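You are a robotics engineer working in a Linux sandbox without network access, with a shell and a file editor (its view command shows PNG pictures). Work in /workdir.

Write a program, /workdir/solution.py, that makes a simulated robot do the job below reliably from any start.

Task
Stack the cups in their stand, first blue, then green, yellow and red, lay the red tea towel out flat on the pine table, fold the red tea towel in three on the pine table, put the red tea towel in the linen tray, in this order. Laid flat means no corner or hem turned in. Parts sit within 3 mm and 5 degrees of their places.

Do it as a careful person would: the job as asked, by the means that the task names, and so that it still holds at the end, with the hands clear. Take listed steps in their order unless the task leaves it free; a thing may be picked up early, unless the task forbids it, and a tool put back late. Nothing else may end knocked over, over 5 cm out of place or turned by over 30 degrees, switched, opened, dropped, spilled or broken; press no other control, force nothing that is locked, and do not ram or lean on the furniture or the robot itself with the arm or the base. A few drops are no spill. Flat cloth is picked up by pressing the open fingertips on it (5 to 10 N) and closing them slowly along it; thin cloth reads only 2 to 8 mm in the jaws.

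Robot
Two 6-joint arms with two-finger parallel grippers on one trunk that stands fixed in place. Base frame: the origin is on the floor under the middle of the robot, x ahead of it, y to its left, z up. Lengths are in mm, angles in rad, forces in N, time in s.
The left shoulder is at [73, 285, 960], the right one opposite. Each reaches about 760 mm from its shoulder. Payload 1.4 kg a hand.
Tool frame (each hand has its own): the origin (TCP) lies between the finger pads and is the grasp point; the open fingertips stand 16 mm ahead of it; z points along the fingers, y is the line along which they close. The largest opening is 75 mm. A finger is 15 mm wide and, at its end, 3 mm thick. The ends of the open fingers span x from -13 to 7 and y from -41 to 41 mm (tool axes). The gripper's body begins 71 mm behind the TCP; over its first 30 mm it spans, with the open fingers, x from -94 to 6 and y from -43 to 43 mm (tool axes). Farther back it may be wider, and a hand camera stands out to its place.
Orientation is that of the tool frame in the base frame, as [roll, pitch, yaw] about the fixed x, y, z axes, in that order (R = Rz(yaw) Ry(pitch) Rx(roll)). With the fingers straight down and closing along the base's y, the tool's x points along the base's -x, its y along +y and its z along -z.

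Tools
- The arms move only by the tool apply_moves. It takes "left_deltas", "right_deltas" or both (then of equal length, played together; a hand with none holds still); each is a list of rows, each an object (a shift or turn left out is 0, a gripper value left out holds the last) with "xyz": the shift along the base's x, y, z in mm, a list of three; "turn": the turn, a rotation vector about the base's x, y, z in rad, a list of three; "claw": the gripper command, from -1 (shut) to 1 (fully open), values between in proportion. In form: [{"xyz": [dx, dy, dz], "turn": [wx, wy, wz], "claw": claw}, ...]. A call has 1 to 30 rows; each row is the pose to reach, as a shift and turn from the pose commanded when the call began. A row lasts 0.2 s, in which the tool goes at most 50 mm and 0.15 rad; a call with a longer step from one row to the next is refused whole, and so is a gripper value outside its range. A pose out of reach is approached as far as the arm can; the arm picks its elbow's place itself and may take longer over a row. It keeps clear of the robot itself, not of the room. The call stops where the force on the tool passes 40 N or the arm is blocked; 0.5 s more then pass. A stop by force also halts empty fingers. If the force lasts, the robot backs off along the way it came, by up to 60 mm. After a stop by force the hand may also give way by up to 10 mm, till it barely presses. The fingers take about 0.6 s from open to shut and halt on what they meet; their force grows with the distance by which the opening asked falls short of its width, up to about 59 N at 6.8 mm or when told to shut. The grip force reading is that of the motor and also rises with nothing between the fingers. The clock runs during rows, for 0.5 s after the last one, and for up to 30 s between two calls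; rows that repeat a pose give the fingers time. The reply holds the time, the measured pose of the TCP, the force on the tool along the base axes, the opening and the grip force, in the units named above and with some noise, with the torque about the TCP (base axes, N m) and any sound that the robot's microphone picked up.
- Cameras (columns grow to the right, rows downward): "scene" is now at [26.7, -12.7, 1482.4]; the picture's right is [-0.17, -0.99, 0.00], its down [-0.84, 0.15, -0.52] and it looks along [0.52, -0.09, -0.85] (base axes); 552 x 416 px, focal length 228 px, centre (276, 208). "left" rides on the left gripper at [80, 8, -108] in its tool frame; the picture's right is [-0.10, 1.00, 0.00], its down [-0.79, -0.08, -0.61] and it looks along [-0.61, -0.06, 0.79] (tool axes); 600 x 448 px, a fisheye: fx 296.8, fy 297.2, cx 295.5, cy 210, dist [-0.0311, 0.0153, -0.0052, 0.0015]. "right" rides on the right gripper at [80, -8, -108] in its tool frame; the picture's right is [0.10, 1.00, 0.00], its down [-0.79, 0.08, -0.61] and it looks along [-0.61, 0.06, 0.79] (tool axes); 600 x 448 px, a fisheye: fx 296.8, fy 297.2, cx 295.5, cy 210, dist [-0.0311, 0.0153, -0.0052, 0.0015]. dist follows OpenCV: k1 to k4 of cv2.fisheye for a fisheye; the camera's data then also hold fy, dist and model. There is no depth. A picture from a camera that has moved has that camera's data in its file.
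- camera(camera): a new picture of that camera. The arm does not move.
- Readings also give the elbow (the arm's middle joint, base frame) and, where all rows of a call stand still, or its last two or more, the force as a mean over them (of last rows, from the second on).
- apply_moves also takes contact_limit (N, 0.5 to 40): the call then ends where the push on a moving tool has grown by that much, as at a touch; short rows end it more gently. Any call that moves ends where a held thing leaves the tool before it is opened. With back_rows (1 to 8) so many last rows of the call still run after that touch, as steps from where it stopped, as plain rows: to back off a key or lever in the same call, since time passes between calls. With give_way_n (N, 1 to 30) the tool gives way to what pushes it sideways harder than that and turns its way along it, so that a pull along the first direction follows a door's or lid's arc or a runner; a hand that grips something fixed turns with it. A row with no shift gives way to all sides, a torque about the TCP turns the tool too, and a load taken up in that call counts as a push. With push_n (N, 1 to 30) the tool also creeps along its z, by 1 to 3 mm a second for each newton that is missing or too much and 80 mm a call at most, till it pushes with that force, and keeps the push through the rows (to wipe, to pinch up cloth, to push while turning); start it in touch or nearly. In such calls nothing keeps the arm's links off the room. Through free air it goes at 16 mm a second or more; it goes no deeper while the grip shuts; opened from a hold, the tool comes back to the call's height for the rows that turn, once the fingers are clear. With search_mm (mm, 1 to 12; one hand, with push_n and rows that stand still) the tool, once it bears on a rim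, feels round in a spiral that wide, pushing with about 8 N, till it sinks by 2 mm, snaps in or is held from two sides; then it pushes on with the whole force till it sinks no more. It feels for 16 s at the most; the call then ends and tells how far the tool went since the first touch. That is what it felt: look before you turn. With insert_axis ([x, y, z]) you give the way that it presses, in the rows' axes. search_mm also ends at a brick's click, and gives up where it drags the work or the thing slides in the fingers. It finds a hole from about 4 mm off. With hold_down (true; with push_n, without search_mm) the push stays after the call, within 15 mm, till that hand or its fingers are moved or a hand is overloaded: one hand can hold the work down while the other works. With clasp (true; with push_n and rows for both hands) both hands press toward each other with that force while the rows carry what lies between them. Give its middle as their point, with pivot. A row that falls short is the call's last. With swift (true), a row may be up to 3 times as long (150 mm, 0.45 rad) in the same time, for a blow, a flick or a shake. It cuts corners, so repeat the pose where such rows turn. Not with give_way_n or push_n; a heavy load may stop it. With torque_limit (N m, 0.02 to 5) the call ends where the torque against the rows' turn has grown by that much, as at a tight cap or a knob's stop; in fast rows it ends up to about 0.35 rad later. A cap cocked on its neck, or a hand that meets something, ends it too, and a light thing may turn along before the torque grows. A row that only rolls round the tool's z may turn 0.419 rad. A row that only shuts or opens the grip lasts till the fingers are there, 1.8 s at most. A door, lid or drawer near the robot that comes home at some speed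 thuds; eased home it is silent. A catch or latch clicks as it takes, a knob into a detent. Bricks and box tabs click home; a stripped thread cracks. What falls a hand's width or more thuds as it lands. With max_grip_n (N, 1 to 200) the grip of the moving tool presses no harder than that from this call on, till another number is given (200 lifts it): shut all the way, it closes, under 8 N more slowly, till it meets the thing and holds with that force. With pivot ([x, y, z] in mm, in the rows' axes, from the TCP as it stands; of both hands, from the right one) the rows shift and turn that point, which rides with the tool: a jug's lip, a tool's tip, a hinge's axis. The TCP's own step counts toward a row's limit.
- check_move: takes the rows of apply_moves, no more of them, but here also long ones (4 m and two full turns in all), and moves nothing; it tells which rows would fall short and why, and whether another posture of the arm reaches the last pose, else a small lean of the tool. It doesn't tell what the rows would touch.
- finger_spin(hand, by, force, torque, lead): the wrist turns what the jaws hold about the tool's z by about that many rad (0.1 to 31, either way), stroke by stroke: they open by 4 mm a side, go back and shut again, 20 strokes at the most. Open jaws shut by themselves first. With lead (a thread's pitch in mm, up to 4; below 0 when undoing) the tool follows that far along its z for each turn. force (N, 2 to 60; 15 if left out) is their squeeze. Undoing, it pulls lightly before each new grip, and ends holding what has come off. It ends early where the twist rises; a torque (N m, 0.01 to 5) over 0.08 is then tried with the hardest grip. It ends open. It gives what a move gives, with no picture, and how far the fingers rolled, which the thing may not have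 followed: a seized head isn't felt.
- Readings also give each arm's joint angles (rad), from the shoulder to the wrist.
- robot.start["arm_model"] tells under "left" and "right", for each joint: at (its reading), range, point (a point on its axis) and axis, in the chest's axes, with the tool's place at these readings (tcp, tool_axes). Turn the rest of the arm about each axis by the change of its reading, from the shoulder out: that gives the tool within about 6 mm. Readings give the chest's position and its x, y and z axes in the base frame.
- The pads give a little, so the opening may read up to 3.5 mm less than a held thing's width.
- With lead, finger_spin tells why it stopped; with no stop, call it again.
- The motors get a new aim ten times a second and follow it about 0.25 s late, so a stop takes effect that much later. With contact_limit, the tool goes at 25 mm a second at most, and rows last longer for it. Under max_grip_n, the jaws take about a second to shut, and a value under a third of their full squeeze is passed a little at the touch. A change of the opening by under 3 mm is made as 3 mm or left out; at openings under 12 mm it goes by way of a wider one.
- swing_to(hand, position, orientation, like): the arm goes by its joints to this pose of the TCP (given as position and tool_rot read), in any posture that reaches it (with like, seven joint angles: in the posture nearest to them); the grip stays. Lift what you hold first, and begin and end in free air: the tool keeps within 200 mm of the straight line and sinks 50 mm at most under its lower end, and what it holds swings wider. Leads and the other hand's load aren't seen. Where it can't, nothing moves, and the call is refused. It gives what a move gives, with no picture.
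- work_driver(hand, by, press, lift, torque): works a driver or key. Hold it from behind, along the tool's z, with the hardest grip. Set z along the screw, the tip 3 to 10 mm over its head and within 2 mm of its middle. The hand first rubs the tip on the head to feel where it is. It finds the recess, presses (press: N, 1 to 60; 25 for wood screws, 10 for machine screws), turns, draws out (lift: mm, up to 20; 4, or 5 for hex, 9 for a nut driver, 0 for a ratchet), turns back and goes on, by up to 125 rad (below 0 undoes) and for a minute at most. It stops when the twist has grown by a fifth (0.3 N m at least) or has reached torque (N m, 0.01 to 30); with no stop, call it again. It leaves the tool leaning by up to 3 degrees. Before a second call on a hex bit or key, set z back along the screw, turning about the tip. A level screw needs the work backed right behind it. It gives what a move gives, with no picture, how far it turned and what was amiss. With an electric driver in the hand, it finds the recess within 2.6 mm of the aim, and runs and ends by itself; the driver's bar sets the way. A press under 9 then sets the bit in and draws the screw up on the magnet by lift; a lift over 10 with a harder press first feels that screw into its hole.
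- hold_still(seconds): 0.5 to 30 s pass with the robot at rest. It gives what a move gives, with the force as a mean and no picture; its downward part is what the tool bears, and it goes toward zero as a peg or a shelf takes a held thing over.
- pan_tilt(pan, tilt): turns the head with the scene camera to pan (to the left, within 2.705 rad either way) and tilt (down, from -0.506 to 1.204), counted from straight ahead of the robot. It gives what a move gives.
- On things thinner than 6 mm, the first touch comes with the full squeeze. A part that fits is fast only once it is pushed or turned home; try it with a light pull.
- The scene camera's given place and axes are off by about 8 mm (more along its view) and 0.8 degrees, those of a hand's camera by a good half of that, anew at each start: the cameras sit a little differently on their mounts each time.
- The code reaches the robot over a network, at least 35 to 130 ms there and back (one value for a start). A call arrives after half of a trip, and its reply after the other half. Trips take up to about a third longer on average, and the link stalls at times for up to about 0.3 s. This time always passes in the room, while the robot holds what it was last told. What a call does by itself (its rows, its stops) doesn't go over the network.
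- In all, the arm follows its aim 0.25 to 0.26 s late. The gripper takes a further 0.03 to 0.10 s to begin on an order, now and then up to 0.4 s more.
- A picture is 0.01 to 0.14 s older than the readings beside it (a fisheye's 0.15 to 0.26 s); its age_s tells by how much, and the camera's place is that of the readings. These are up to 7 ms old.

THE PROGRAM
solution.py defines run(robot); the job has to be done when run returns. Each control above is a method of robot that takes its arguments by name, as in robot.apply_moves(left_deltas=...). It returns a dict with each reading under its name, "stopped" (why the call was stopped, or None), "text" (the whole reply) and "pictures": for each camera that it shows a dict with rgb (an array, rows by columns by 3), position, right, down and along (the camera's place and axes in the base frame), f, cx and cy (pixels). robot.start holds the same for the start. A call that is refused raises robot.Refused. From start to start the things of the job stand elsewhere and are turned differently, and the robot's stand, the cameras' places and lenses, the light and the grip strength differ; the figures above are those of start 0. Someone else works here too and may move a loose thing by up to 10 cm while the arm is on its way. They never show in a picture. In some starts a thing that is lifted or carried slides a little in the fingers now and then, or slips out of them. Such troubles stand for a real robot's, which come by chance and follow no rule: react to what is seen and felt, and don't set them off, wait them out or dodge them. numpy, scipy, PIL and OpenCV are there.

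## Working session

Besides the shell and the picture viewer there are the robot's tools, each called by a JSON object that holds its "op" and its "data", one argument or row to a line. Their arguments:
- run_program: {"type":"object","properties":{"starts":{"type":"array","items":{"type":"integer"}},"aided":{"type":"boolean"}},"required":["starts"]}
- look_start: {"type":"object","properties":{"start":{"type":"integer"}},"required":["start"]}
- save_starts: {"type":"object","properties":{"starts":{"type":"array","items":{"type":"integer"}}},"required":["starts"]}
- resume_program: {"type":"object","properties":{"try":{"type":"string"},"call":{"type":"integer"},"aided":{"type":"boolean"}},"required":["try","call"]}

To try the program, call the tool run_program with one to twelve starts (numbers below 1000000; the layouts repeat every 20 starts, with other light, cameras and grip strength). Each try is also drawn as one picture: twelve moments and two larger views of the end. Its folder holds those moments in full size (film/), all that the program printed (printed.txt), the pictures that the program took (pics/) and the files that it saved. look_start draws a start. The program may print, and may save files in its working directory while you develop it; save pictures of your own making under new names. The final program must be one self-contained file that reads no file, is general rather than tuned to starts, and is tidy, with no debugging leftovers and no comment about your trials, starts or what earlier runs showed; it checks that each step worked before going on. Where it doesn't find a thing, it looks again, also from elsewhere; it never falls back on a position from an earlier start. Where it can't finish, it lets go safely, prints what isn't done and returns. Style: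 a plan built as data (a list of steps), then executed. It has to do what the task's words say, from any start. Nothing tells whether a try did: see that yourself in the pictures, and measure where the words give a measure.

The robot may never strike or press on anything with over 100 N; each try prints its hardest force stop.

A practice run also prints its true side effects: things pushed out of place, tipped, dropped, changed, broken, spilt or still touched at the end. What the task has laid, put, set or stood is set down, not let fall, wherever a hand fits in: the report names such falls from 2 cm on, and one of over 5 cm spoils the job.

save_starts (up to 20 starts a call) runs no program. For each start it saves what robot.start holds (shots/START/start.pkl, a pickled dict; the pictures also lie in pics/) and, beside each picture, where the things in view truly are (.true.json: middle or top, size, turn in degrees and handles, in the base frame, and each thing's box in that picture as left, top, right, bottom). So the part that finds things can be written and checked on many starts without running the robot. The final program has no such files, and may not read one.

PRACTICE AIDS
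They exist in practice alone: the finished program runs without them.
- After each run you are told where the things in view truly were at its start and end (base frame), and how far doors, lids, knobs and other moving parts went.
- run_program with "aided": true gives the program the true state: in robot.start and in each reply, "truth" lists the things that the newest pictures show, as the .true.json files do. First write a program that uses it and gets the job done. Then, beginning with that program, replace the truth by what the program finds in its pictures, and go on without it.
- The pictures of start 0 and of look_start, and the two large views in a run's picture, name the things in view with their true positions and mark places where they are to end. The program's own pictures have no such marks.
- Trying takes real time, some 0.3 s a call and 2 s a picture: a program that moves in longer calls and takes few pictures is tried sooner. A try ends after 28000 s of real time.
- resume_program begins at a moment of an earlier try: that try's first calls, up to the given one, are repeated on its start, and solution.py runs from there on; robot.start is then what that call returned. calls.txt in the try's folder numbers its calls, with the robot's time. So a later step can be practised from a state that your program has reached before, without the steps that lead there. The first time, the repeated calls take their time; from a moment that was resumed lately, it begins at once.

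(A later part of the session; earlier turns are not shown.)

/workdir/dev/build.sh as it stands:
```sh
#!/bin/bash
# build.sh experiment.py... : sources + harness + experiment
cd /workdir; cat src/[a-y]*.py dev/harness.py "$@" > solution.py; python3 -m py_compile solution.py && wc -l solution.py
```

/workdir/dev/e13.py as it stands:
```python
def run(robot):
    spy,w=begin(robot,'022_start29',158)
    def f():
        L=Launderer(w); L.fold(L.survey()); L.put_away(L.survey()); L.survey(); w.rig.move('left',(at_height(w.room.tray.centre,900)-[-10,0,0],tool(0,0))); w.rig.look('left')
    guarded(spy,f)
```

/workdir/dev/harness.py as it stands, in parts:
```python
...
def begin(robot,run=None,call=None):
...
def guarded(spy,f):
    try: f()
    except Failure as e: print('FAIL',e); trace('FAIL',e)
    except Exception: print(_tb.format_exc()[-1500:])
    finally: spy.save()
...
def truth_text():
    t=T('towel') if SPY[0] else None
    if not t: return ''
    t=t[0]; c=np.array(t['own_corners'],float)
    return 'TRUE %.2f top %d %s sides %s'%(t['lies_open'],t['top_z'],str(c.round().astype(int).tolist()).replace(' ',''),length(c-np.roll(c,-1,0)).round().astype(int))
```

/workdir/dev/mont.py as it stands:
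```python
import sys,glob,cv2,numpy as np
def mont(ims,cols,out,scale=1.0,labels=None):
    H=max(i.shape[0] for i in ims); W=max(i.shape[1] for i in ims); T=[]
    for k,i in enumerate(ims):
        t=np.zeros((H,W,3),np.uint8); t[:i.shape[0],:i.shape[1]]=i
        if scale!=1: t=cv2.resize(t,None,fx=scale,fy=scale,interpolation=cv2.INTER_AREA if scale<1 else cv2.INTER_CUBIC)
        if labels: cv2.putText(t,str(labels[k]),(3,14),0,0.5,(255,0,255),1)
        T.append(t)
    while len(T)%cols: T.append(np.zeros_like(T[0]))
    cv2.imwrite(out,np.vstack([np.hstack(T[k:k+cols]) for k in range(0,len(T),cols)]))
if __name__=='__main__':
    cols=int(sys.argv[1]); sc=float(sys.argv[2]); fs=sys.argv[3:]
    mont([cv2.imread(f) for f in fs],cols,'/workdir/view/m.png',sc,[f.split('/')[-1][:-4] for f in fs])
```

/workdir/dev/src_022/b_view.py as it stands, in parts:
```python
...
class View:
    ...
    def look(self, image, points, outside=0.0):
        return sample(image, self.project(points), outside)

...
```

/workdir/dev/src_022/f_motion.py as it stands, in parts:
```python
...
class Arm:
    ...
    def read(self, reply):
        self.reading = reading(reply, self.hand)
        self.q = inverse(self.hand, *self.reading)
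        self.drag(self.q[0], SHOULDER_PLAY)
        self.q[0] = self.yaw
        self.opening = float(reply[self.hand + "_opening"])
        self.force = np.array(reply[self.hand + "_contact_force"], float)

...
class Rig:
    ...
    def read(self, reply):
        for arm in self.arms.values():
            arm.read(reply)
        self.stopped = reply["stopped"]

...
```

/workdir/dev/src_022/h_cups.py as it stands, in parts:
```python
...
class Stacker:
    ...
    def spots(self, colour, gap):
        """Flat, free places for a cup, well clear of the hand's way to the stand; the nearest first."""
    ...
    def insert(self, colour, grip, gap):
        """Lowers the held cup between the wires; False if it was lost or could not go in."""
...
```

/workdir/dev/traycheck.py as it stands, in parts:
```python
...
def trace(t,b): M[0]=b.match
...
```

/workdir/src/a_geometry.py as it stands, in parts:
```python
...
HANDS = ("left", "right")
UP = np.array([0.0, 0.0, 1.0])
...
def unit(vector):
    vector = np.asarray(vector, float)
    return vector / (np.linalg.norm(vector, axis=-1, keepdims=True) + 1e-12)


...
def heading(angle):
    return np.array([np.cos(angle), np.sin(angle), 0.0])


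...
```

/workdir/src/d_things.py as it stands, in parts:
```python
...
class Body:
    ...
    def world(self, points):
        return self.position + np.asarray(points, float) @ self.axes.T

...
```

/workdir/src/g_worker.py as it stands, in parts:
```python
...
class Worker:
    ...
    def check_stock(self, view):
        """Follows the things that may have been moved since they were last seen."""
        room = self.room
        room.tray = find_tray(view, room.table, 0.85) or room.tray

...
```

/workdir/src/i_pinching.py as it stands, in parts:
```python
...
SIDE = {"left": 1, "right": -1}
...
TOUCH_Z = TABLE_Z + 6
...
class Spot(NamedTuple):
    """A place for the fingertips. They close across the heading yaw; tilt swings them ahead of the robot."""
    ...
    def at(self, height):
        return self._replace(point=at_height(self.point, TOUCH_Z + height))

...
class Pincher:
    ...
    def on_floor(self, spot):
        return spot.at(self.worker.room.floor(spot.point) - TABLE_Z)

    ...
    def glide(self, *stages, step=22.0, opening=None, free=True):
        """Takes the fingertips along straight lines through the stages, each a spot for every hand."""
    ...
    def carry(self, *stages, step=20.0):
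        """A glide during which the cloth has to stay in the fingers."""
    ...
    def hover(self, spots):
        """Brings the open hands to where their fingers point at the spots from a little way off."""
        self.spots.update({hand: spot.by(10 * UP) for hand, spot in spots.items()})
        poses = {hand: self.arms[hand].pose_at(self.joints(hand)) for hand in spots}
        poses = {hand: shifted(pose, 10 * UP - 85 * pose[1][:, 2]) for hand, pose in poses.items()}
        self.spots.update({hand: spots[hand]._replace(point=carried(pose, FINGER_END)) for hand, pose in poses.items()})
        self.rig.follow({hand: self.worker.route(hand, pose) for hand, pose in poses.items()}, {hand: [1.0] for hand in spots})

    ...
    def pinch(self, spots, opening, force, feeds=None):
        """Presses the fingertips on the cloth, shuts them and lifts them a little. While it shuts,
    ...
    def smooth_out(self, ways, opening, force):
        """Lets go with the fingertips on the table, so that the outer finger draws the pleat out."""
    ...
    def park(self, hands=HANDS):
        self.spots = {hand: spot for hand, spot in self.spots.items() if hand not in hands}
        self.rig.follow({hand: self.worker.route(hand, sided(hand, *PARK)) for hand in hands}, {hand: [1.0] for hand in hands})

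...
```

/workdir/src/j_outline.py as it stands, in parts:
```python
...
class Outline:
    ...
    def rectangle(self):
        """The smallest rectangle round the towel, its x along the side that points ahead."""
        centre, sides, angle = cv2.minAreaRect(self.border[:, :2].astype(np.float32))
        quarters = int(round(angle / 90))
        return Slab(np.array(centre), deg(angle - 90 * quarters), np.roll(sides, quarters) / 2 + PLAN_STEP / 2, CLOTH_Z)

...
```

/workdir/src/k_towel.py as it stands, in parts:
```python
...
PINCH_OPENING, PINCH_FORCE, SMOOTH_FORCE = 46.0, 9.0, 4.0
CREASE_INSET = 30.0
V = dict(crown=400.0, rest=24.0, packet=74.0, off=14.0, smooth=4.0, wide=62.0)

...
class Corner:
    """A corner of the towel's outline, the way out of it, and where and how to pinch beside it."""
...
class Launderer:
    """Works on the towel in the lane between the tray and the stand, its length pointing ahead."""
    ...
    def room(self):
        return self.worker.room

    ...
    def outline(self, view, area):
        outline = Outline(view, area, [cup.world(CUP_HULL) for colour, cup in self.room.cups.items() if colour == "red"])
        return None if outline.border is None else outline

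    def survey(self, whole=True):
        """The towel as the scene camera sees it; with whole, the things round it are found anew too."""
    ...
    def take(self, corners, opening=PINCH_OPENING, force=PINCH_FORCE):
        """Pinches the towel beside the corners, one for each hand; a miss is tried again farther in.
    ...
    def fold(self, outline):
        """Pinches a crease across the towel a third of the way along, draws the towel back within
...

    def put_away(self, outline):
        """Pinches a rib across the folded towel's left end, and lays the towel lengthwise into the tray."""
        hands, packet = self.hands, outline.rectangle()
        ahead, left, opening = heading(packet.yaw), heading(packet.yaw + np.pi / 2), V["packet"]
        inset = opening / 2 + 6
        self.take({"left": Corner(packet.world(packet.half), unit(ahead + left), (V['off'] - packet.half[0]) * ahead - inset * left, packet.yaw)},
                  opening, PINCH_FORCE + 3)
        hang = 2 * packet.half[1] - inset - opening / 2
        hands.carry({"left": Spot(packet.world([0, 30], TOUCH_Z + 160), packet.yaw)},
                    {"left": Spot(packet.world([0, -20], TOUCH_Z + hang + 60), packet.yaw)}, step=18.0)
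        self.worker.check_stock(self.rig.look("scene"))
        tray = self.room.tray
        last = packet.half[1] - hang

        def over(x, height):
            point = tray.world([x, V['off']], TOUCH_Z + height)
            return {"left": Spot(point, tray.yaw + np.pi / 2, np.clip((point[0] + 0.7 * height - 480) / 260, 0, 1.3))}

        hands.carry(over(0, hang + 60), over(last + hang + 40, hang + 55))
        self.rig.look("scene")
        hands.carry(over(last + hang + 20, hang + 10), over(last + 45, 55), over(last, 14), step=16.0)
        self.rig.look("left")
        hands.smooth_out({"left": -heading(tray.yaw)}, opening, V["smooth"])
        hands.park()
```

```bash
cd /workdir; python3 - <<'E'
import re
p='src/k_towel.py'; s=open(p).read()
s=s.replace("over(last + 45, 55), over(last, 14), step=16.0)","*[over(last + x, z) for x, z in V['path']], step=16.0)")
s=s.replace("V = dict(crown=400.0, rest=24.0,","V = dict(path=((-10, 85), (-15, 60), (12, 14)), crown=400.0, rest=19.0,")
open(p,'w').write(s)
E
dev/build.sh dev/e13.py; tail -22 runs/024_start29/trace.txt | cut -c1-260
```

```text
2256 solution.py
159 0s SURVEY 0.96 [447.9 298.9] 11.57 147.99 lane 88.0 TRUE 0.99 top 752 [[247,203,741],[681,182,751],[680,-106,741],[239,-91,743]] sides [435 288 441 294]
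161 404s sharpen left [239.3 209.1 742. ] [-0.1 -3.   0. ]
162 404s sharpen right [226.6 -89.5 742. ] [3.9 3.1 0. ]
165 408s pressed pos [385.  174.  759.5] err [-2.2  1.4 -2.6] rot [ 0.6  0.6 -0.2] F [-0.2  0.4  8.4] open 45.9 pos [379.7 -63.2 762.7] err [-1.3 -0.6  0. ] rot [0.  0.1 0.2] F [ 1.4  0.6 11.8] open 45.4
166 410s pinched pos [381.9 174.1 759.2] err [-5.3  1.5 -2.9] rot [ 0.8  1.4 -0.5] F [-2.3  0.2  6.7] open 2.0 pos [375.8 -63.9 762.3] err [-5.2 -1.3 -0.3] rot [-0.1  1.  -0.1] F [-1.8 -0.8 11.8] open 1.9
167 412s PINCH left 46.0 9.0 False roll -102 lean 3 elbow 2.09 2.0
167 412s PINCH right 46.0 9.0 False roll -47 lean 6 elbow 1.59 1.9
170 415s sharpen left [476.4 199.  742. ] [-0.5 -7.3  0. ]
171 415s sharpen right [463.6 -99.6 742. ] [5.3 2.5 0. ]
171 415s far TRUE 0.46 top 917 [[284,202,774],[476,188,751],[473,-98,741],[249,-83,782]] sides [194 286 228 287]
172 420s laid pos [452.7 166.6 771.3] err [ 1.3 -0.4  1.2] rot [-0.3 -0.2 -0.2] F [-3.   0.3  0.1] open 2.0 pos [444.5 -70.2 773.4] err [-1.2 -2.   2.7] rot [0.2 0.2 0.2] F [-2.9 -2.4  0.6] open 2.0
178 431s SURVEY 0.35 [166.5 303.6] 150.0 7.44 lane 88.0 TRUE 0.38 top 759 [[330,194,750],[486,190,749],[485,-101,741],[325,-98,742]] sides [156 291 160 292]
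180 436s sharpen left [486.9 198.  742. ] [-2.7 -7.1  0. ]
183 440s pressed pos [413.  150.7 760.2] err [-3.1  1.4 -1.8] rot [0.6 0.4 0.1] F [-0.1  0.3 13.7] open 71.9
184 446s pinched pos [410.7 151.3 760.3] err [-5.4  2.  -1.7] rot [ 1.1  0.8 -0.4] F [ 0.   0.1 13.6] open 6.0
185 447s PINCH left 74.0 12.0 False roll -22 lean 1 elbow 1.60 4.0
192 466s smooth pos [358.7 416.5 769.6] err [3.8 1.6 1.6] rot [ 0.6 -0.8  0.1] F [-0.3 -0.4  7.3] open 3.9
193 467s smoothed pos [326.3 416.  770.8] err [8.4 1.1 2.8] rot [ 0.2 -1.6  0.6] F [ 4.5 -0.8  4.4] open 73.8
196 473s SURVEY 0.36 [313.6 167.2] 115.86 80.82 lane 88.0 TRUE 0.34 top 769 [[287,333,747],[360,478,747],[568,480,747],[561,330,765]] sides [162 208 151 275]
```

{"op": "resume_program", "data": {
  "try": "022_start29",
  "call": 158,
  "aided": true
}}

```text
start 29: the program ran to its end; ended at 476 s after 40 calls; force stops 0; side effects: none; picture: runs/025_start29/film.png
truly, at the start (base frame, mm): wire cup stand middle [539.0, -207.0, 815.0], turned -79.0 degrees; stacking cup middle [617.0, -365.0, 763.0], turned -149.0 degrees; stacking cup middle [279.0, -212.0, 763.0], turned -41.0 degrees; stacking cup middle [371.0, -215.0, 766.0], turned 134.0 degrees; stacking cup middle [294.0, -393.0, 771.0], turned 155.0 degrees; red tea towel middle [443.0, -34.0, 761.0], its own corners [[472.0, 60.0, 741.0], [373.0, -61.0, 742.0], [386.0, -118.0, 759.0], [523.0, -18.0, 741.0]], 21% lying open; pine table top [465.0, 30.0, 740.0], turned -90.0 degrees; linen tray top [430.0, 395.0, 746.0], turned -90.0 degrees; draining board middle [344.0, -333.0, 744.0], turned -84.0 degrees; linen tray middle [430.0, 395.0, 757.0], turned -90.0 degrees
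truly, at the end (base frame, mm): wire cup stand middle [539.0, -207.0, 815.0], turned -79.0 degrees; stacking cup middle [617.0, -365.0, 763.0], turned -149.0 degrees; stacking cup middle [279.0, -212.0, 763.0], turned -41.0 degrees; stacking cup middle [371.0, -215.0, 766.0], turned 134.0 degrees; stacking cup middle [294.0, -393.0, 771.0], turned 155.0 degrees; red tea towel middle [366.0, 405.0, 752.0], its own corners [[289.0, 335.0, 772.0], [277.0, 478.0, 750.0], [488.0, 488.0, 747.0], [483.0, 341.0, 769.0]], 26% lying open; pine table top [465.0, 30.0, 740.0], turned -90.0 degrees; linen tray top [430.0, 395.0, 746.0], turned -90.0 degrees; linen tray middle [430.0, 395.0, 757.0], turned -90.0 degrees; draining board middle [344.0, -333.0, 744.0], turned -84.0 degrees
truly, parts that move: door lever turns from 0 (shut) to 40 (open) degrees: -0 at the start, -0 to -0 on the way, -0 at the end
```

```bash
cd /workdir; tail -8 runs/025_start29/trace.txt | cut -c1-260; ls runs/025_start29/pics | head -40; cat dev/pics.py; python3 dev/pics.py 025_start29 3 0.8 -6
```

```text
178 431s SURVEY 0.35 [164.7 305.6] 154.21 9.2 lane 88.0 TRUE 0.37 top 761 [[336,194,754],[490,189,750],[487,-101,741],[330,-98,747]] sides [154 290 157 292]
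180 435s sharpen left [489.5 199.8 742. ] [ -1.  -10.7   0. ]
183 440s pressed pos [418.7 149.5 760.4] err [-2.5  1.9 -1.6] rot [ 0.6  0.4 -0. ] F [-3.5  0.7 13.1] open 72.0
184 446s pinched pos [418.3 150.6 760.5] err [-2.9  3.  -1.5] rot [ 1.1  0.9 -0.2] F [-0.3  0.7 13.3] open 5.7
185 447s PINCH left 74.0 12.0 False roll -21 lean 1 elbow 1.57 5.3
192 466s smooth pos [367.6 411.3 772.1] err [ 1.7 -3.4  4. ] rot [-1.1 -0.6 -0. ] F [-1.   0.2 10.2] open 5.1
193 468s smoothed pos [347.4 419.3 775.6] err [18.4  4.5  7.6] rot [ 0.8 -3.9  0.8] F [4.6 1.4 7.6] open 73.7
196 473s SURVEY 0.26 [232.  165.7] 148.11 71.99 lane 88.0 TRUE 0.26 top 781 [[289,335,772],[277,478,750],[488,488,747],[483,341,769]] sides [145 211 149 194]
195_scene.json
195_scene.png
196_scene.json
196_scene.png
198_left.json
198_left.png
199_right.json
199_right.png
206_scene.json
206_scene.png
207_left.json
207_left.png
208_right.json
208_right.png
210_left.json
210_left.png
215_scene.json
215_scene.png
217_left.json
217_left.png
224_scene.json
224_scene.png
226_scene.json
226_scene.png
228_left.json
228_left.png
233_scene.json
233_scene.png
235_left.json
235_left.png
# pics.py run cols scale [first last] : montage of the program's pictures (scene ones cropped and enlarged)
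import sys,glob,cv2
sys.path.insert(0,'/workdir/dev')
from mont import mont
run=sys.argv[1]; cols=int(sys.argv[2]); sc=float(sys.argv[3]); fs=sorted(glob.glob('/workdir/runs/%s*/pics/*.png'%run))
if len(sys.argv)>4: fs=fs[int(sys.argv[4]):int(sys.argv[5]) if len(sys.argv)>5 and sys.argv[5]!='-' else None]
if len(sys.argv)>6: fs=[f for f in fs if sys.argv[6] in f]
ims=[]
for f in fs:
    im=cv2.imread(f)
    if 'scene' in f: im=cv2.resize(im[60:284,126:426],None,fx=2,fy=2,interpolation=cv2.INTER_CUBIC)
    ims.append(im)
mont(ims,cols,'/workdir/view/m.png',sc,[f.split('/')[-1][:-4] for f in fs]); print(len(fs))
6
```

View /workdir/view/m.png

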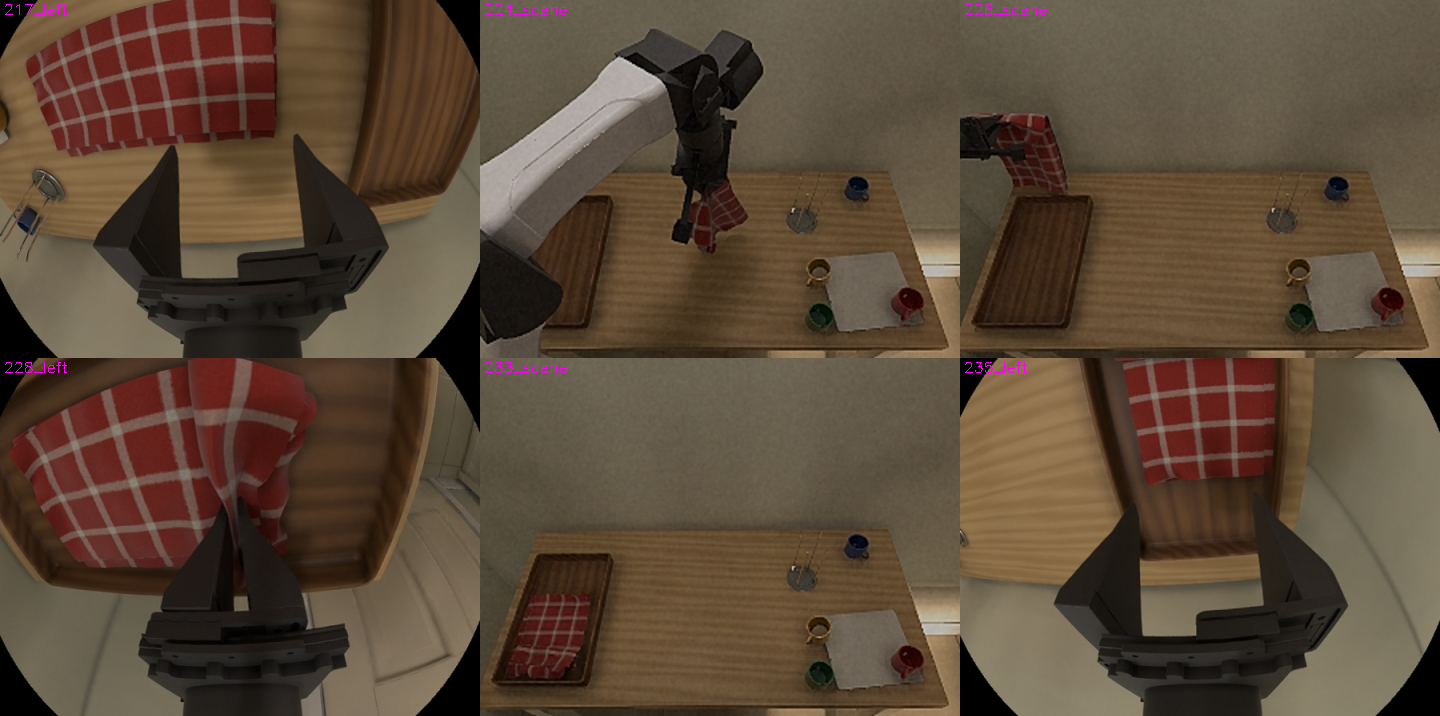

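```bash
cd /workdir; sed -i 's/path=((-10, 85), (-15, 60), (12, 14))/path=((62, 72), (72, 14), (4, 12))/' src/k_towel.py; dev/build.sh dev/e13.py
```

```text
2256 solution.py
```

{"op": "resume_program", "data": {
  "try": "022_start29",
  "call": 158,
  "aided": true
}}

```text
start 29: the program ran to its end; ended at 476 s after 40 calls; force stops 0; side effects: none; picture: runs/026_start29/film.png
truly, at the start (base frame, mm): wire cup stand middle [539.0, -207.0, 815.0], turned -79.0 degrees; stacking cup middle [617.0, -365.0, 763.0], turned -149.0 degrees; stacking cup middle [279.0, -212.0, 763.0], turned -41.0 degrees; stacking cup middle [371.0, -215.0, 766.0], turned 134.0 degrees; stacking cup middle [294.0, -393.0, 771.0], turned 155.0 degrees; red tea towel middle [443.0, -34.0, 761.0], its own corners [[472.0, 60.0, 741.0], [373.0, -61.0, 742.0], [386.0, -118.0, 759.0], [523.0, -18.0, 741.0]], 21% lying open; pine table top [465.0, 30.0, 740.0], turned -90.0 degrees; linen tray top [430.0, 395.0, 746.0], turned -90.0 degrees; draining board middle [344.0, -333.0, 744.0], turned -84.0 degrees; linen tray middle [430.0, 395.0, 757.0], turned -90.0 degrees
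truly, at the end (base frame, mm): wire cup stand middle [539.0, -207.0, 815.0], turned -79.0 degrees; stacking cup middle [617.0, -365.0, 763.0], turned -149.0 degrees; stacking cup middle [279.0, -212.0, 763.0], turned -41.0 degrees; stacking cup middle [371.0, -215.0, 766.0], turned 134.0 degrees; stacking cup middle [294.0, -393.0, 771.0], turned 155.0 degrees; red tea towel middle [419.0, 403.0, 751.0], its own corners [[285.0, 336.0, 755.0], [315.0, 455.0, 747.0], [561.0, 488.0, 747.0], [564.0, 340.0, 765.0]], 33% lying open; pine table top [465.0, 30.0, 740.0], turned -90.0 degrees; linen tray top [430.0, 395.0, 746.0], turned -90.0 degrees; linen tray middle [430.0, 395.0, 757.0], turned -90.0 degrees; draining board middle [344.0, -333.0, 744.0], turned -84.0 degrees
truly, parts that move: door lever turns from 0 (shut) to 40 (open) degrees: -0 at the start, -0 to -0 on the way, -0 at the end
```

```bash
cd /workdir; tail -5 runs/026_start29/trace.txt | cut -c1-260;  python3 dev/pics.py 026_start29 3 0.8 -3
```

```text
184 446s pinched pos [418.1 154.  760.7] err [-3.5  2.8 -1.3] rot [ 0.8  0.6 -0.3] F [ 0.4 -1.4 13. ] open 5.8
185 448s PINCH left 74.0 12.0 False roll -20 lean 0 elbow 1.57 5.6
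192 466s smooth pos [361.  415.2 770.3] err [2.  0.3 2.3] rot [ 0.2 -0.7  0.1] F [0.6 0.9 7.1] open 5.2
193 468s smoothed pos [333.1 418.8 771.7] err [11.   3.8  3.7] rot [ 0.9 -2.1  0.5] F [3.9 1.2 3.5] open 74.2
196 473s SURVEY 0.35 [303.1 168.6] 120.41 75.58 lane 88.0 TRUE 0.33 top 776 [[285,336,755],[315,455,747],[561,488,747],[564,340,765]] sides [123 248 149 279]
3
```

View /workdir/view/m.png

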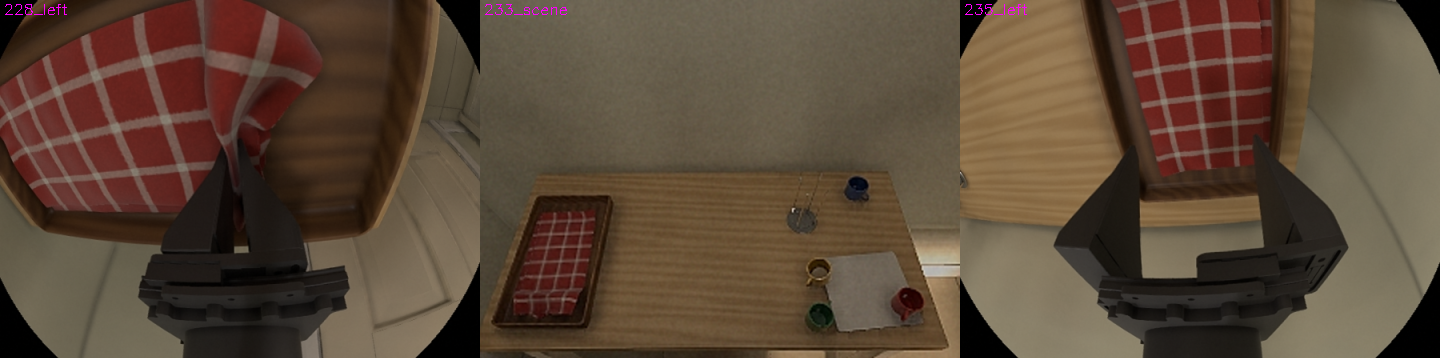

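```bash
cd /workdir; cp src/k_towel.py dev/k_towel_rib.py; python3 - <<'E'
p='src/k_towel.py'; s=open(p).read()
i=s.index("    def put_away(self, outline):")
s=s[:i]+'''    def put_away(self, outline):
        """Pinches the middle of the folded towel's left end, and lays the towel lengthwise into the tray."""
        hands, packet = self.hands, outline.rectangle()
        ahead, left, opening = heading(packet.yaw), heading(packet.yaw + np.pi / 2), V["packet"]
        inset, yaw = V['inset'], packet.yaw - np.pi / 2
        self.take({"left": Corner(packet.world(packet.half), unit(ahead + left), (V['off'] - packet.half[0]) * ahead - inset * left, yaw)},
                  opening, PINCH_FORCE + 3)
        hang = 2 * packet.half[1] - inset - V['less']
        hands.carry({"left": Spot(packet.world([0, 30], TOUCH_Z + 160), yaw)},
                    {"left": Spot(packet.world([0, -20], TOUCH_Z + hang + 60), yaw)}, step=18.0)
        self.worker.check_stock(self.rig.look("scene"))
        tray = self.room.tray
        last = packet.half[1] - hang

        def over(x, height):
            point = tray.world([x, V['off']], TOUCH_Z + height)
            return {"left": Spot(point, tray.yaw)}

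        hands.carry(over(0, hang + 60), over(last + hang + 40, hang + 55))
        self.rig.look("scene")
        hands.carry(over(last + hang + 20, hang + 10), *[over(last + x, z) for x, z in V['path']], step=16.0)
        self.rig.look("left")
        hands.smooth_out({"left": 0 * heading(tray.yaw)}, 75.0, V["smooth"])
        hands.park()
'''
s=s.replace("path=((62, 72), (72, 14), (4, 12))","inset=22.0, less=12.0, path=((45, 55), (0, 14))").replace("off=14.0","off=8.0")
open(p,'w').write(s)
E
dev/build.sh dev/e13.py
```

```text
2256 solution.py
```

{"op": "resume_program", "data": {
  "try": "022_start29",
  "call": 158,
  "aided": true
}}

```text
start 29: the program ran to its end; ended at 477 s after 41 calls; force stops 0; side effects: none; picture: runs/027_start29/film.png
truly, at the start (base frame, mm): wire cup stand middle [539.0, -207.0, 815.0], turned -79.0 degrees; stacking cup middle [617.0, -365.0, 763.0], turned -149.0 degrees; stacking cup middle [279.0, -212.0, 763.0], turned -41.0 degrees; stacking cup middle [371.0, -215.0, 766.0], turned 134.0 degrees; stacking cup middle [294.0, -393.0, 771.0], turned 155.0 degrees; red tea towel middle [443.0, -34.0, 761.0], its own corners [[472.0, 60.0, 741.0], [373.0, -61.0, 742.0], [386.0, -118.0, 759.0], [523.0, -18.0, 741.0]], 21% lying open; pine table top [465.0, 30.0, 740.0], turned -90.0 degrees; linen tray top [430.0, 395.0, 746.0], turned -90.0 degrees; draining board middle [344.0, -333.0, 744.0], turned -84.0 degrees; linen tray middle [430.0, 395.0, 757.0], turned -90.0 degrees
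truly, at the end (base frame, mm): wire cup stand middle [539.0, -207.0, 815.0], turned -79.0 degrees; stacking cup middle [617.0, -365.0, 763.0], turned -149.0 degrees; stacking cup middle [279.0, -212.0, 763.0], turned -41.0 degrees; stacking cup middle [371.0, -215.0, 766.0], turned 134.0 degrees; stacking cup middle [294.0, -393.0, 771.0], turned 155.0 degrees; red tea towel middle [421.0, 388.0, 754.0], its own corners [[284.0, 331.0, 752.0], [331.0, 375.0, 747.0], [508.0, 473.0, 747.0], [565.0, 337.0, 779.0]], 30% lying open; pine table top [465.0, 30.0, 740.0], turned -90.0 degrees; linen tray top [430.0, 395.0, 746.0], turned -90.0 degrees; linen tray middle [430.0, 395.0, 757.0], turned -90.0 degrees; draining board middle [344.0, -333.0, 744.0], turned -84.0 degrees
truly, parts that move: door lever turns from 0 (shut) to 40 (open) degrees: -0 at the start, -0 to -0 on the way, -0 at the end
```

```bash
cd /workdir; tail -7 runs/027_start29/trace.txt | cut -c1-260;  python3 dev/pics.py 027_start29 3 0.8 -6
```

```text
180 438s sharpen left [487.9 200.6 742. ] [ -3.  -16.5   0. ]
183 442s pressed pos [408.2 160.6 760.6] err [-3.  -0.8 -1.4] rot [ 0.   0.6 -0.2] F [ 1.6 -0.7 14.1] open 71.9
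184 444s pinched pos [405.2 161.6 759.8] err [-5.9  0.2 -2.2] rot [ 0.6  1.4 -0.4] F [-1.9  1.1 14.5] open 11.0
185 446s PINCH left 74.0 12.0 False roll 61 lean 0 elbow 1.79 4.3
193 468s smooth pos [311.4 406.  770.4] err [ 1.9 -0.5  2.5] rot [-0.1 -0.4  0.2] F [0.8 0.6 9.1] open 4.2
194 470s smoothed pos [310.  411.5 770.7] err [0.6 5.  2.7] rot [ 1.4  0.2 -0.5] F [-0.8  0.9  9.3] open 74.5
197 474s SURVEY 0.32 [313.3 162.8] 129.56 84.38 lane 88.0 TRUE 0.30 top 779 [[284,331,752],[331,375,747],[508,473,747],[565,337,779]] sides [ 65 202 151 282]
6
```

View /workdir/view/m.png

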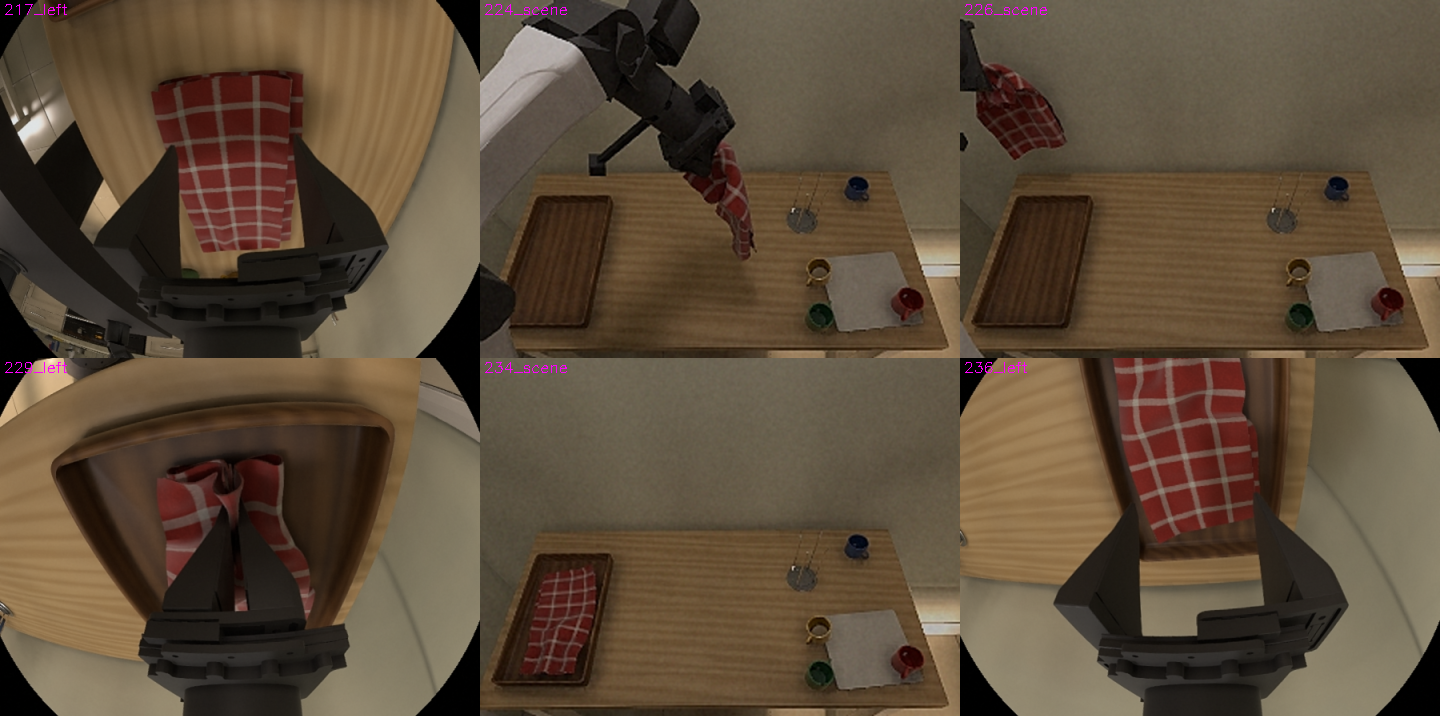

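```bash
cd /workdir; cp dev/k_towel_rib.py src/k_towel.py; sed -i 's/path=((62, 72), (72, 14), (4, 12))/path=((50, 72), (72, 14), (0, 14))/; s/packet=74.0/packet=50.0/; s/hands.smooth_out({"left": -heading(tray.yaw)}, opening, V\["smooth"\])/hands.smooth_out({"left": -heading(tray.yaw)}, opening + 10, V["smooth"])/' src/k_towel.py; grep -n "^V = " src/k_towel.py; dev/build.sh dev/e13.py
```

```text
10:V = dict(path=((50, 72), (72, 14), (0, 14)), crown=400.0, rest=19.0, packet=50.0, off=14.0, smooth=4.0, wide=62.0)
2256 solution.py
```

{"op": "resume_program", "data": {
  "try": "022_start29",
  "call": 158,
  "aided": true
}}

```text
start 29: the program ran to its end; ended at 477 s after 41 calls; force stops 0; side effects: none; picture: runs/028_start29/film.png
truly, at the start (base frame, mm): wire cup stand middle [539.0, -207.0, 815.0], turned -79.0 degrees; stacking cup middle [617.0, -365.0, 763.0], turned -149.0 degrees; stacking cup middle [279.0, -212.0, 763.0], turned -41.0 degrees; stacking cup middle [371.0, -215.0, 766.0], turned 134.0 degrees; stacking cup middle [294.0, -393.0, 771.0], turned 155.0 degrees; red tea towel middle [443.0, -34.0, 761.0], its own corners [[472.0, 60.0, 741.0], [373.0, -61.0, 742.0], [386.0, -118.0, 759.0], [523.0, -18.0, 741.0]], 21% lying open; pine table top [465.0, 30.0, 740.0], turned -90.0 degrees; linen tray top [430.0, 395.0, 746.0], turned -90.0 degrees; draining board middle [344.0, -333.0, 744.0], turned -84.0 degrees; linen tray middle [430.0, 395.0, 757.0], turned -90.0 degrees
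truly, at the end (base frame, mm): wire cup stand middle [539.0, -207.0, 815.0], turned -79.0 degrees; stacking cup middle [617.0, -365.0, 763.0], turned -149.0 degrees; stacking cup middle [279.0, -212.0, 763.0], turned -41.0 degrees; stacking cup middle [371.0, -215.0, 766.0], turned 134.0 degrees; stacking cup middle [294.0, -393.0, 771.0], turned 155.0 degrees; red tea towel middle [426.0, 394.0, 756.0], its own corners [[274.0, 369.0, 747.0], [444.0, 408.0, 747.0], [565.0, 297.0, 783.0], [548.0, 355.0, 766.0]], 32% lying open; pine table top [465.0, 30.0, 740.0], turned -90.0 degrees; linen tray top [430.0, 395.0, 746.0], turned -90.0 degrees; linen tray middle [430.0, 395.0, 757.0], turned -90.0 degrees; draining board middle [344.0, -333.0, 744.0], turned -84.0 degrees
truly, parts that move: door lever turns from 0 (shut) to 40 (open) degrees: -0 at the start, -0 to -0 on the way, -0 at the end
```

```bash
cd /workdir; tail -7 runs/028_start29/trace.txt | cut -c1-260;  python3 dev/pics.py 028_start29 3 0.8 -3
```

```text
180 436s sharpen left [486.1 202.7 742. ] [ -0.8 -10.5   0. ]
183 440s pressed pos [416.5 162.4 760.4] err [-1.8  0.6 -1.6] rot [ 0.4  0.  -0.1] F [-3.4  1.3 13.5] open 49.6
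184 446s pinched pos [417.7 163.1 760.5] err [-0.6  1.2 -1.5] rot [ 0.9  0.3 -0.5] F [-0.5  1.2 12.5] open 4.4
185 447s PINCH left 50.0 12.0 False roll -20 lean 0 elbow 1.62 4.3
193 467s smooth pos [334.  415.4 770.2] err [3.4 0.5 2.2] rot [ 0.2 -1.  -0.2] F [-0.7 -0.4  9. ] open 3.9
194 468s smoothed pos [312.  418.3 771.4] err [11.3  3.4  3.3] rot [ 0.8 -2.4  0.4] F [4.5 0.8 7.2] open 60.2
197 474s SURVEY 0.32 [299.7 182. ] 133.64 91.67 lane 88.0 TRUE 0.32 top 788 [[274,369,747],[444,408,747],[565,297,783],[548,355,766]] sides [174 168  63 275]
3
```

View /workdir/view/m.png

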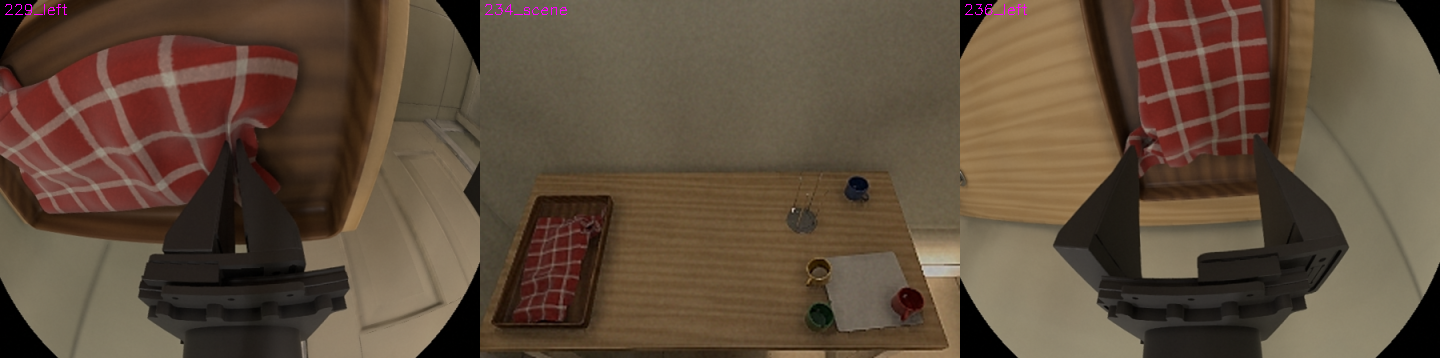

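```bash
cd /workdir; grep -h -A1 "pinched" runs/023_start29/trace.txt | tail -2 | cut -c1-200; cat > dev/e14.py <<'E'
def run(robot):
    spy,w=begin(robot,'022_start29',158)
    def f():
        L=Launderer(w); L.fold(L.survey()); H=L.hands
        for tests in (((75,20,6),(75,12,-10)),((60,20,6),(75,20,-10)),((75,28,6),(75,7,6)),((75,12,-10),(75,20,6)),((60,12,-10),(60,28,6))):
            P=L.survey(False).rectangle()
            for hand,(o,F,e) in zip(HANDS,tests):
                trace('TEST',hand,o,F,e)
                s={hand:H.on_floor(Spot(P.world([8,SIDE[hand]*(P.half[1]-o/2-e)]),P.yaw))}
                H.hover(s); H.pinch(s,o,F)
                H.glide({hand:H.spots[hand].at(70)},free=False); trace('up',w.arms[hand].opening); w.rig.look('scene'); trace(truth_text())
                H.glide({hand:H.spots[hand].at(12)},free=False)
                H.smooth_out({hand:0*UP},o,4.0); H.park([hand])
        L.survey(False)
    guarded(spy,f)
E
dev/build.sh dev/e14.py
```

```text
184 446s pinched pos [398.8 159.  760.7] err [-3.7  1.1 -1.3] rot [ 0.2  0.8 -0.3] F [-1.3 -1.  13. ] open 7.2
185 447s PINCH left 54.0 12.0 False roll -21 lean 1 elbow 1.70 4.1
2266 solution.py
```

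{"op": "resume_program", "data": {
  "try": "022_start29",
  "call": 158,
  "aided": true
}}

```text
start 29: the program ran to its end; ended at 693 s after 155 calls; force stops 0; side effects: none; picture: runs/029_start29/film.png
truly, at the start (base frame, mm): wire cup stand middle [539.0, -207.0, 815.0], turned -79.0 degrees; stacking cup middle [617.0, -365.0, 763.0], turned -149.0 degrees; stacking cup middle [279.0, -212.0, 763.0], turned -41.0 degrees; stacking cup middle [371.0, -215.0, 766.0], turned 134.0 degrees; stacking cup middle [294.0, -393.0, 771.0], turned 155.0 degrees; red tea towel middle [443.0, -34.0, 761.0], its own corners [[472.0, 60.0, 741.0], [373.0, -61.0, 742.0], [386.0, -118.0, 759.0], [523.0, -18.0, 741.0]], 21% lying open; pine table top [465.0, 30.0, 740.0], turned -90.0 degrees; linen tray top [430.0, 395.0, 746.0], turned -90.0 degrees; draining board middle [344.0, -333.0, 744.0], turned -84.0 degrees; linen tray middle [430.0, 395.0, 757.0], turned -90.0 degrees
truly, at the end (base frame, mm): wire cup stand middle [539.0, -207.0, 815.0], turned -79.0 degrees; stacking cup middle [617.0, -365.0, 763.0], turned -149.0 degrees; stacking cup middle [279.0, -212.0, 763.0], turned -41.0 degrees; stacking cup middle [371.0, -215.0, 766.0], turned 134.0 degrees; stacking cup middle [294.0, -393.0, 771.0], turned 155.0 degrees; red tea towel middle [420.0, 50.0, 750.0], its own corners [[348.0, 168.0, 741.0], [480.0, 157.0, 750.0], [495.0, -34.0, 752.0], [366.0, -46.0, 778.0]], 25% lying open; pine table top [465.0, 30.0, 740.0], turned -90.0 degrees; linen tray top [430.0, 395.0, 746.0], turned -90.0 degrees; draining board middle [344.0, -333.0, 744.0], turned -84.0 degrees; linen tray middle [430.0, 395.0, 757.0], turned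 -90.0 degrees
truly, parts that move: door lever turns from 0 (shut) to 40 (open) degrees: -0 at the start, -0 to -0 on the way, -0 at the end
```

```bash
cd /workdir; sed -n '11,200p' runs/029_start29/trace.txt | grep -v "smooth" | sed 's/pos .*F \[/F [/' | cut -c1-200
```

```text
172 420s laid F [-3.1 -2.5  0.7] open 2.0
178 431s SURVEY 0.35 [165.2 304.2] 152.74 7.06 lane 88.0 TRUE 0.36 top 759 [[337,197,754],[489,191,749],[485,-100,741],[326,-95,743]] sides [152 291 159 292]
178 431s TEST left 75 20 6
182 439s pressed F [-0.9  0.3 20.5] open 75.0
183 442s pinched F [ 1.8 -1.1 19.7] open 9.0
184 444s PINCH left 75 20 False roll -19 lean 1 elbow 1.62 8.9
185 445s up 8.9
186 445s TRUE 0.28 top 839 [[367,194,794],[481,185,801],[491,-46,741],[331,-38,743]] sides [115 239 160 240]
191 460s TEST right 75 12 -10
195 468s pressed F [ 0.6 -1.  11.5] open 74.7
196 470s pinched F [ 1.8  2.1 16.4] open 2.9
197 471s PINCH right 75 12 False roll 33 lean 2 elbow 1.31 2.5
198 472s up 2.5
199 472s TRUE 0.32 top 825 [[345,175,743],[486,184,753],[478,-98,790],[334,-89,805]] sides [142 285 145 271]
205 482s SURVEY 0.32 [164.1 281.3] 153.59 20.41 lane 88.0 TRUE 0.33 top 770 [[344,176,742],[488,181,753],[473,-98,742],[333,-68,744]] sides [145 280 143 244]
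205 482s TEST left 60 20 6
209 490s pressed F [ 0.4 -0.1 18.8] open 59.7
210 493s pinched F [ 0.7 -2.4 21.7] open 5.1
211 494s PINCH left 60 20 False roll -18 lean 1 elbow 1.57 3.9
212 496s up 3.9
213 496s TRUE 0.28 top 855 [[350,192,805],[474,174,824],[496,-65,741],[350,-38,744]] sides [127 254 149 238]
218 506s TEST right 75 20 -10
222 515s pressed F [-2.8 -3.5 18.8] open 74.2
223 520s pinched F [-0.3  1.2 20.2] open 5.0
224 522s PINCH right 75 20 False roll 36 lean 1 elbow 1.29 4.7
225 523s up 4.7
226 523s TRUE 0.30 top 828 [[338,164,741],[479,143,741],[477,-93,802],[346,-55,816]] sides [143 244 137 232]
232 534s SURVEY 0.28 [169.2 269.2] 167.72 38.68 lane 88.0 TRUE 0.30 top 772 [[338,164,741],[479,144,741],[477,-87,741],[346,-47,761]] sides [142 231 138 212]
232 534s TEST left 75 28 6
236 542s pressed F [ 1.7  0.4 24.7] open 74.6
237 548s pinched F [ 1.3 -1.2 24.8] open 7.6
238 550s PINCH left 75 28 False roll -20 lean 1 elbow 1.52 3.7
239 551s up 3.7
240 551s TRUE 0.27 top 848 [[365,187,823],[470,159,798],[491,-68,741],[351,-30,759]] sides [112 235 146 227]
245 561s TEST right 75 7 6
249 570s pressed F [-0.4 -1.7  8.1] open 74.8
250 572s pinched F [-2.  -1.6  9.5] open 6.2
251 573s PINCH right 75 7 False roll 37 lean 1 elbow 1.11 3.9
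252 574s up 3.9
253 574s TRUE 0.26 top 838 [[344,155,741],[482,137,741],[471,-67,830],[353,-32,828]] sides [139 223 123 206]
259 585s SURVEY 0.28 [165.6 270.4] 168.43 33.06 lane 88.0 TRUE 0.30 top 763 [[343,163,741],[483,140,741],[478,-95,744],[348,-50,760]] sides [142 235 138 214]
259 585s TEST left 75 12 -10
263 593s pressed F [ 3.5  0.  13.1] open 74.8
264 599s pinched F [ 1.5 -1.4 11.7] open 6.2
265 600s PINCH left 75 12 False roll -21 lean 1 elbow 1.53 6.0
266 601s up 6.0
267 601s TRUE 0.27 top 841 [[372,197,809],[478,169,799],[491,-66,741],[353,-30,759]] sides [110 242 144 233]
272 617s TEST right 75 20 6
276 626s pressed F [-1.  -1.4 19.5] open 74.4
277 631s pinched F [-2.1  0.2 21.6] open 7.0
278 632s PINCH right 75 20 False roll 34 lean 2 elbow 1.13 4.3
279 634s up 4.3
280 634s TRUE 0.26 top 834 [[350,160,741],[471,166,741],[457,-63,817],[355,-32,825]] sides [121 242 107 210]
286 645s SURVEY 0.25 [165.6 237.2] 171.57 51.39 lane 88.0 TRUE 0.26 top 773 [[350,160,741],[471,166,741],[473,-58,749],[362,-57,769]] sides [121 224 113 219]
286 645s TEST left 60 12 -10
290 653s pressed F [-1.5  2.5 12.1] open 60.0
291 655s pinched F [-0.4  0.9 13.2] open 6.0
292 657s PINCH left 60 12 False roll -20 lean 0 elbow 1.48 5.3
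293 658s up 5.3
294 658s TRUE 0.25 top 846 [[387,195,797],[471,166,802],[478,-49,746],[365,-49,761]] sides [ 89 222 114 248]
299 668s TEST right 60 28 6
303 677s pressed F [-2.2 -4.1 29.8] open 59.8
304 679s pinched F [ 0.3  0.2 29.1] open 4.5
305 681s PINCH right 60 28 False roll 38 lean 2 elbow 1.10 4.3
306 682s up 4.3
307 682s TRUE 0.25 top 853 [[348,168,741],[480,157,750],[487,-53,822],[377,-4,853]] sides [133 222 124 207]
313 692s SURVEY 0.24 [163.9 249.6] 175.75 55.97 lane 88.0 TRUE 0.25 top 780 [[348,168,741],[480,157,750],[495,-34,752],[366,-46,778]] sides [133 192 132 218]
```

```bash
cd /workdir; python3 - <<'E'
import sys,glob,cv2,pickle,numpy as np
sys.path.insert(0,'dev')
from mont import mont
ims=[];lab=[]
for run in ('023','024','026','028'):
    log=pickle.load(open(glob.glob('runs/%s_*/log.pkl'%run)[0],'rb'))
    sc=[(i,e) for i,e in enumerate(log) if e and e[0]=='camera' and i>184]
    for i,e in sc[:3]:
        n=e[1]['camera']; t=[t for t in e[2].get('truth',[]) if 'towel' in t['name']]
        print(run,i,n,e[2].get('left_opening'),t and np.round(t[0]['own_corners']).astype(int).tolist())
        im=np.asarray(e[2]['pictures'][n]['rgb'])[...,::-1]
        if n=='scene':
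            im=cv2.resize(im[85:197,120:270] if len(ims)%3 else im[85:197,180:330],None,fx=4,fy=4,interpolation=cv2.INTER_CUBIC)
        ims.append(im); lab.append(run+' %d'%i)
    print([ (i,e[2].get('left_opening'),e[2].get('left_position')) for i,e in enumerate(log) if e and 183<i<194 and e[0]=='apply_moves'])
mont(ims,3,'view/m.png',0.6,lab)
E
```

```text
023 187 scene None [[360, 56, 1019], [474, 45, 1049], [460, -34, 828], [430, 30, 808]]
023 189 scene None [[591, 349, 1004], [604, 429, 988], [620, 466, 800], [663, 351, 817]]
023 191 left None [[304, 349, 756], [341, 455, 747], [579, 472, 747], [576, 344, 772]]
[(184, 7.2, [401.3, 153.6, 756.9]), (185, 4.1, [402.5, 152.5, 785.0]), (186, 4.0, [388.8, 19.2, 1068.6]), (188, 3.9, [592.8, 395.7, 1055.1]), (190, 3.9, [335.6, 406.2, 769.4]), (192, 3.9, [335.4, 406.7, 766.8]), (193, 53.6, [315.2, 409.1, 765.8])]
024 187 scene None [[357, 64, 965], [466, 48, 1007], [519, 71, 835], [413, -6, 787]]
024 189 scene None [[603, 347, 954], [612, 475, 971], [596, 475, 795], [656, 345, 800]]
024 191 left None [[340, 337, 747], [384, 479, 747], [588, 487, 747], [588, 337, 765]]
[(184, 6.0, [412.6, 144.0, 756.6]), (185, 4.0, [415.5, 142.9, 784.3]), (186, 4.0, [392.5, 18.2, 1043.8]), (188, 4.0, [591.3, 409.0, 1028.8]), (190, 3.9, [363.1, 423.8, 775.4]), (192, 3.9, [359.7, 423.0, 766.2]), (193, 73.8, [327.2, 421.9, 767.0])]
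026 187 scene None [[351, 78, 992], [470, 20, 999], [505, -31, 825], [403, 17, 784]]
026 189 scene None [[586, 357, 967], [616, 465, 975], [613, 478, 800], [639, 341, 805]]
026 191 left None [[318, 350, 753], [363, 457, 747], [589, 484, 747], [589, 335, 765]]
[(184, 5.8, [420.8, 148.4, 757.1]), (185, 5.6, [424.5, 145.3, 786.8]), (186, 5.6, [395.1, 19.9, 1044.5]), (188, 5.4, [591.9, 409.7, 1036.0]), (190, 5.2, [362.8, 422.1, 770.3]), (192, 5.2, [362.0, 421.6, 766.8]), (193, 74.2, [334.0, 424.6, 768.2])]
028 187 scene None [[370, 77, 1005], [329, 24, 836], [475, 45, 741], [415, -29, 789]]
028 190 scene None [[601, 386, 979], [538, 398, 835], [562, 278, 751], [635, 350, 798]]
028 192 left None [[302, 372, 747], [482, 407, 747], [572, 294, 786], [577, 357, 763]]
[(184, 4.4, [419.8, 156.2, 757.0]), (185, 4.3, [419.4, 155.8, 785.9]), (186, 4.3, [391.9, 22.5, 1070.3]), (188, 4.0, [591.6, 408.4, 1058.7]), (189, 4.0, [592.5, 408.8, 1059.6]), (191, 3.9, [334.1, 422.3, 771.8]), (193, 3.9, [334.4, 422.6, 766.3])]
```

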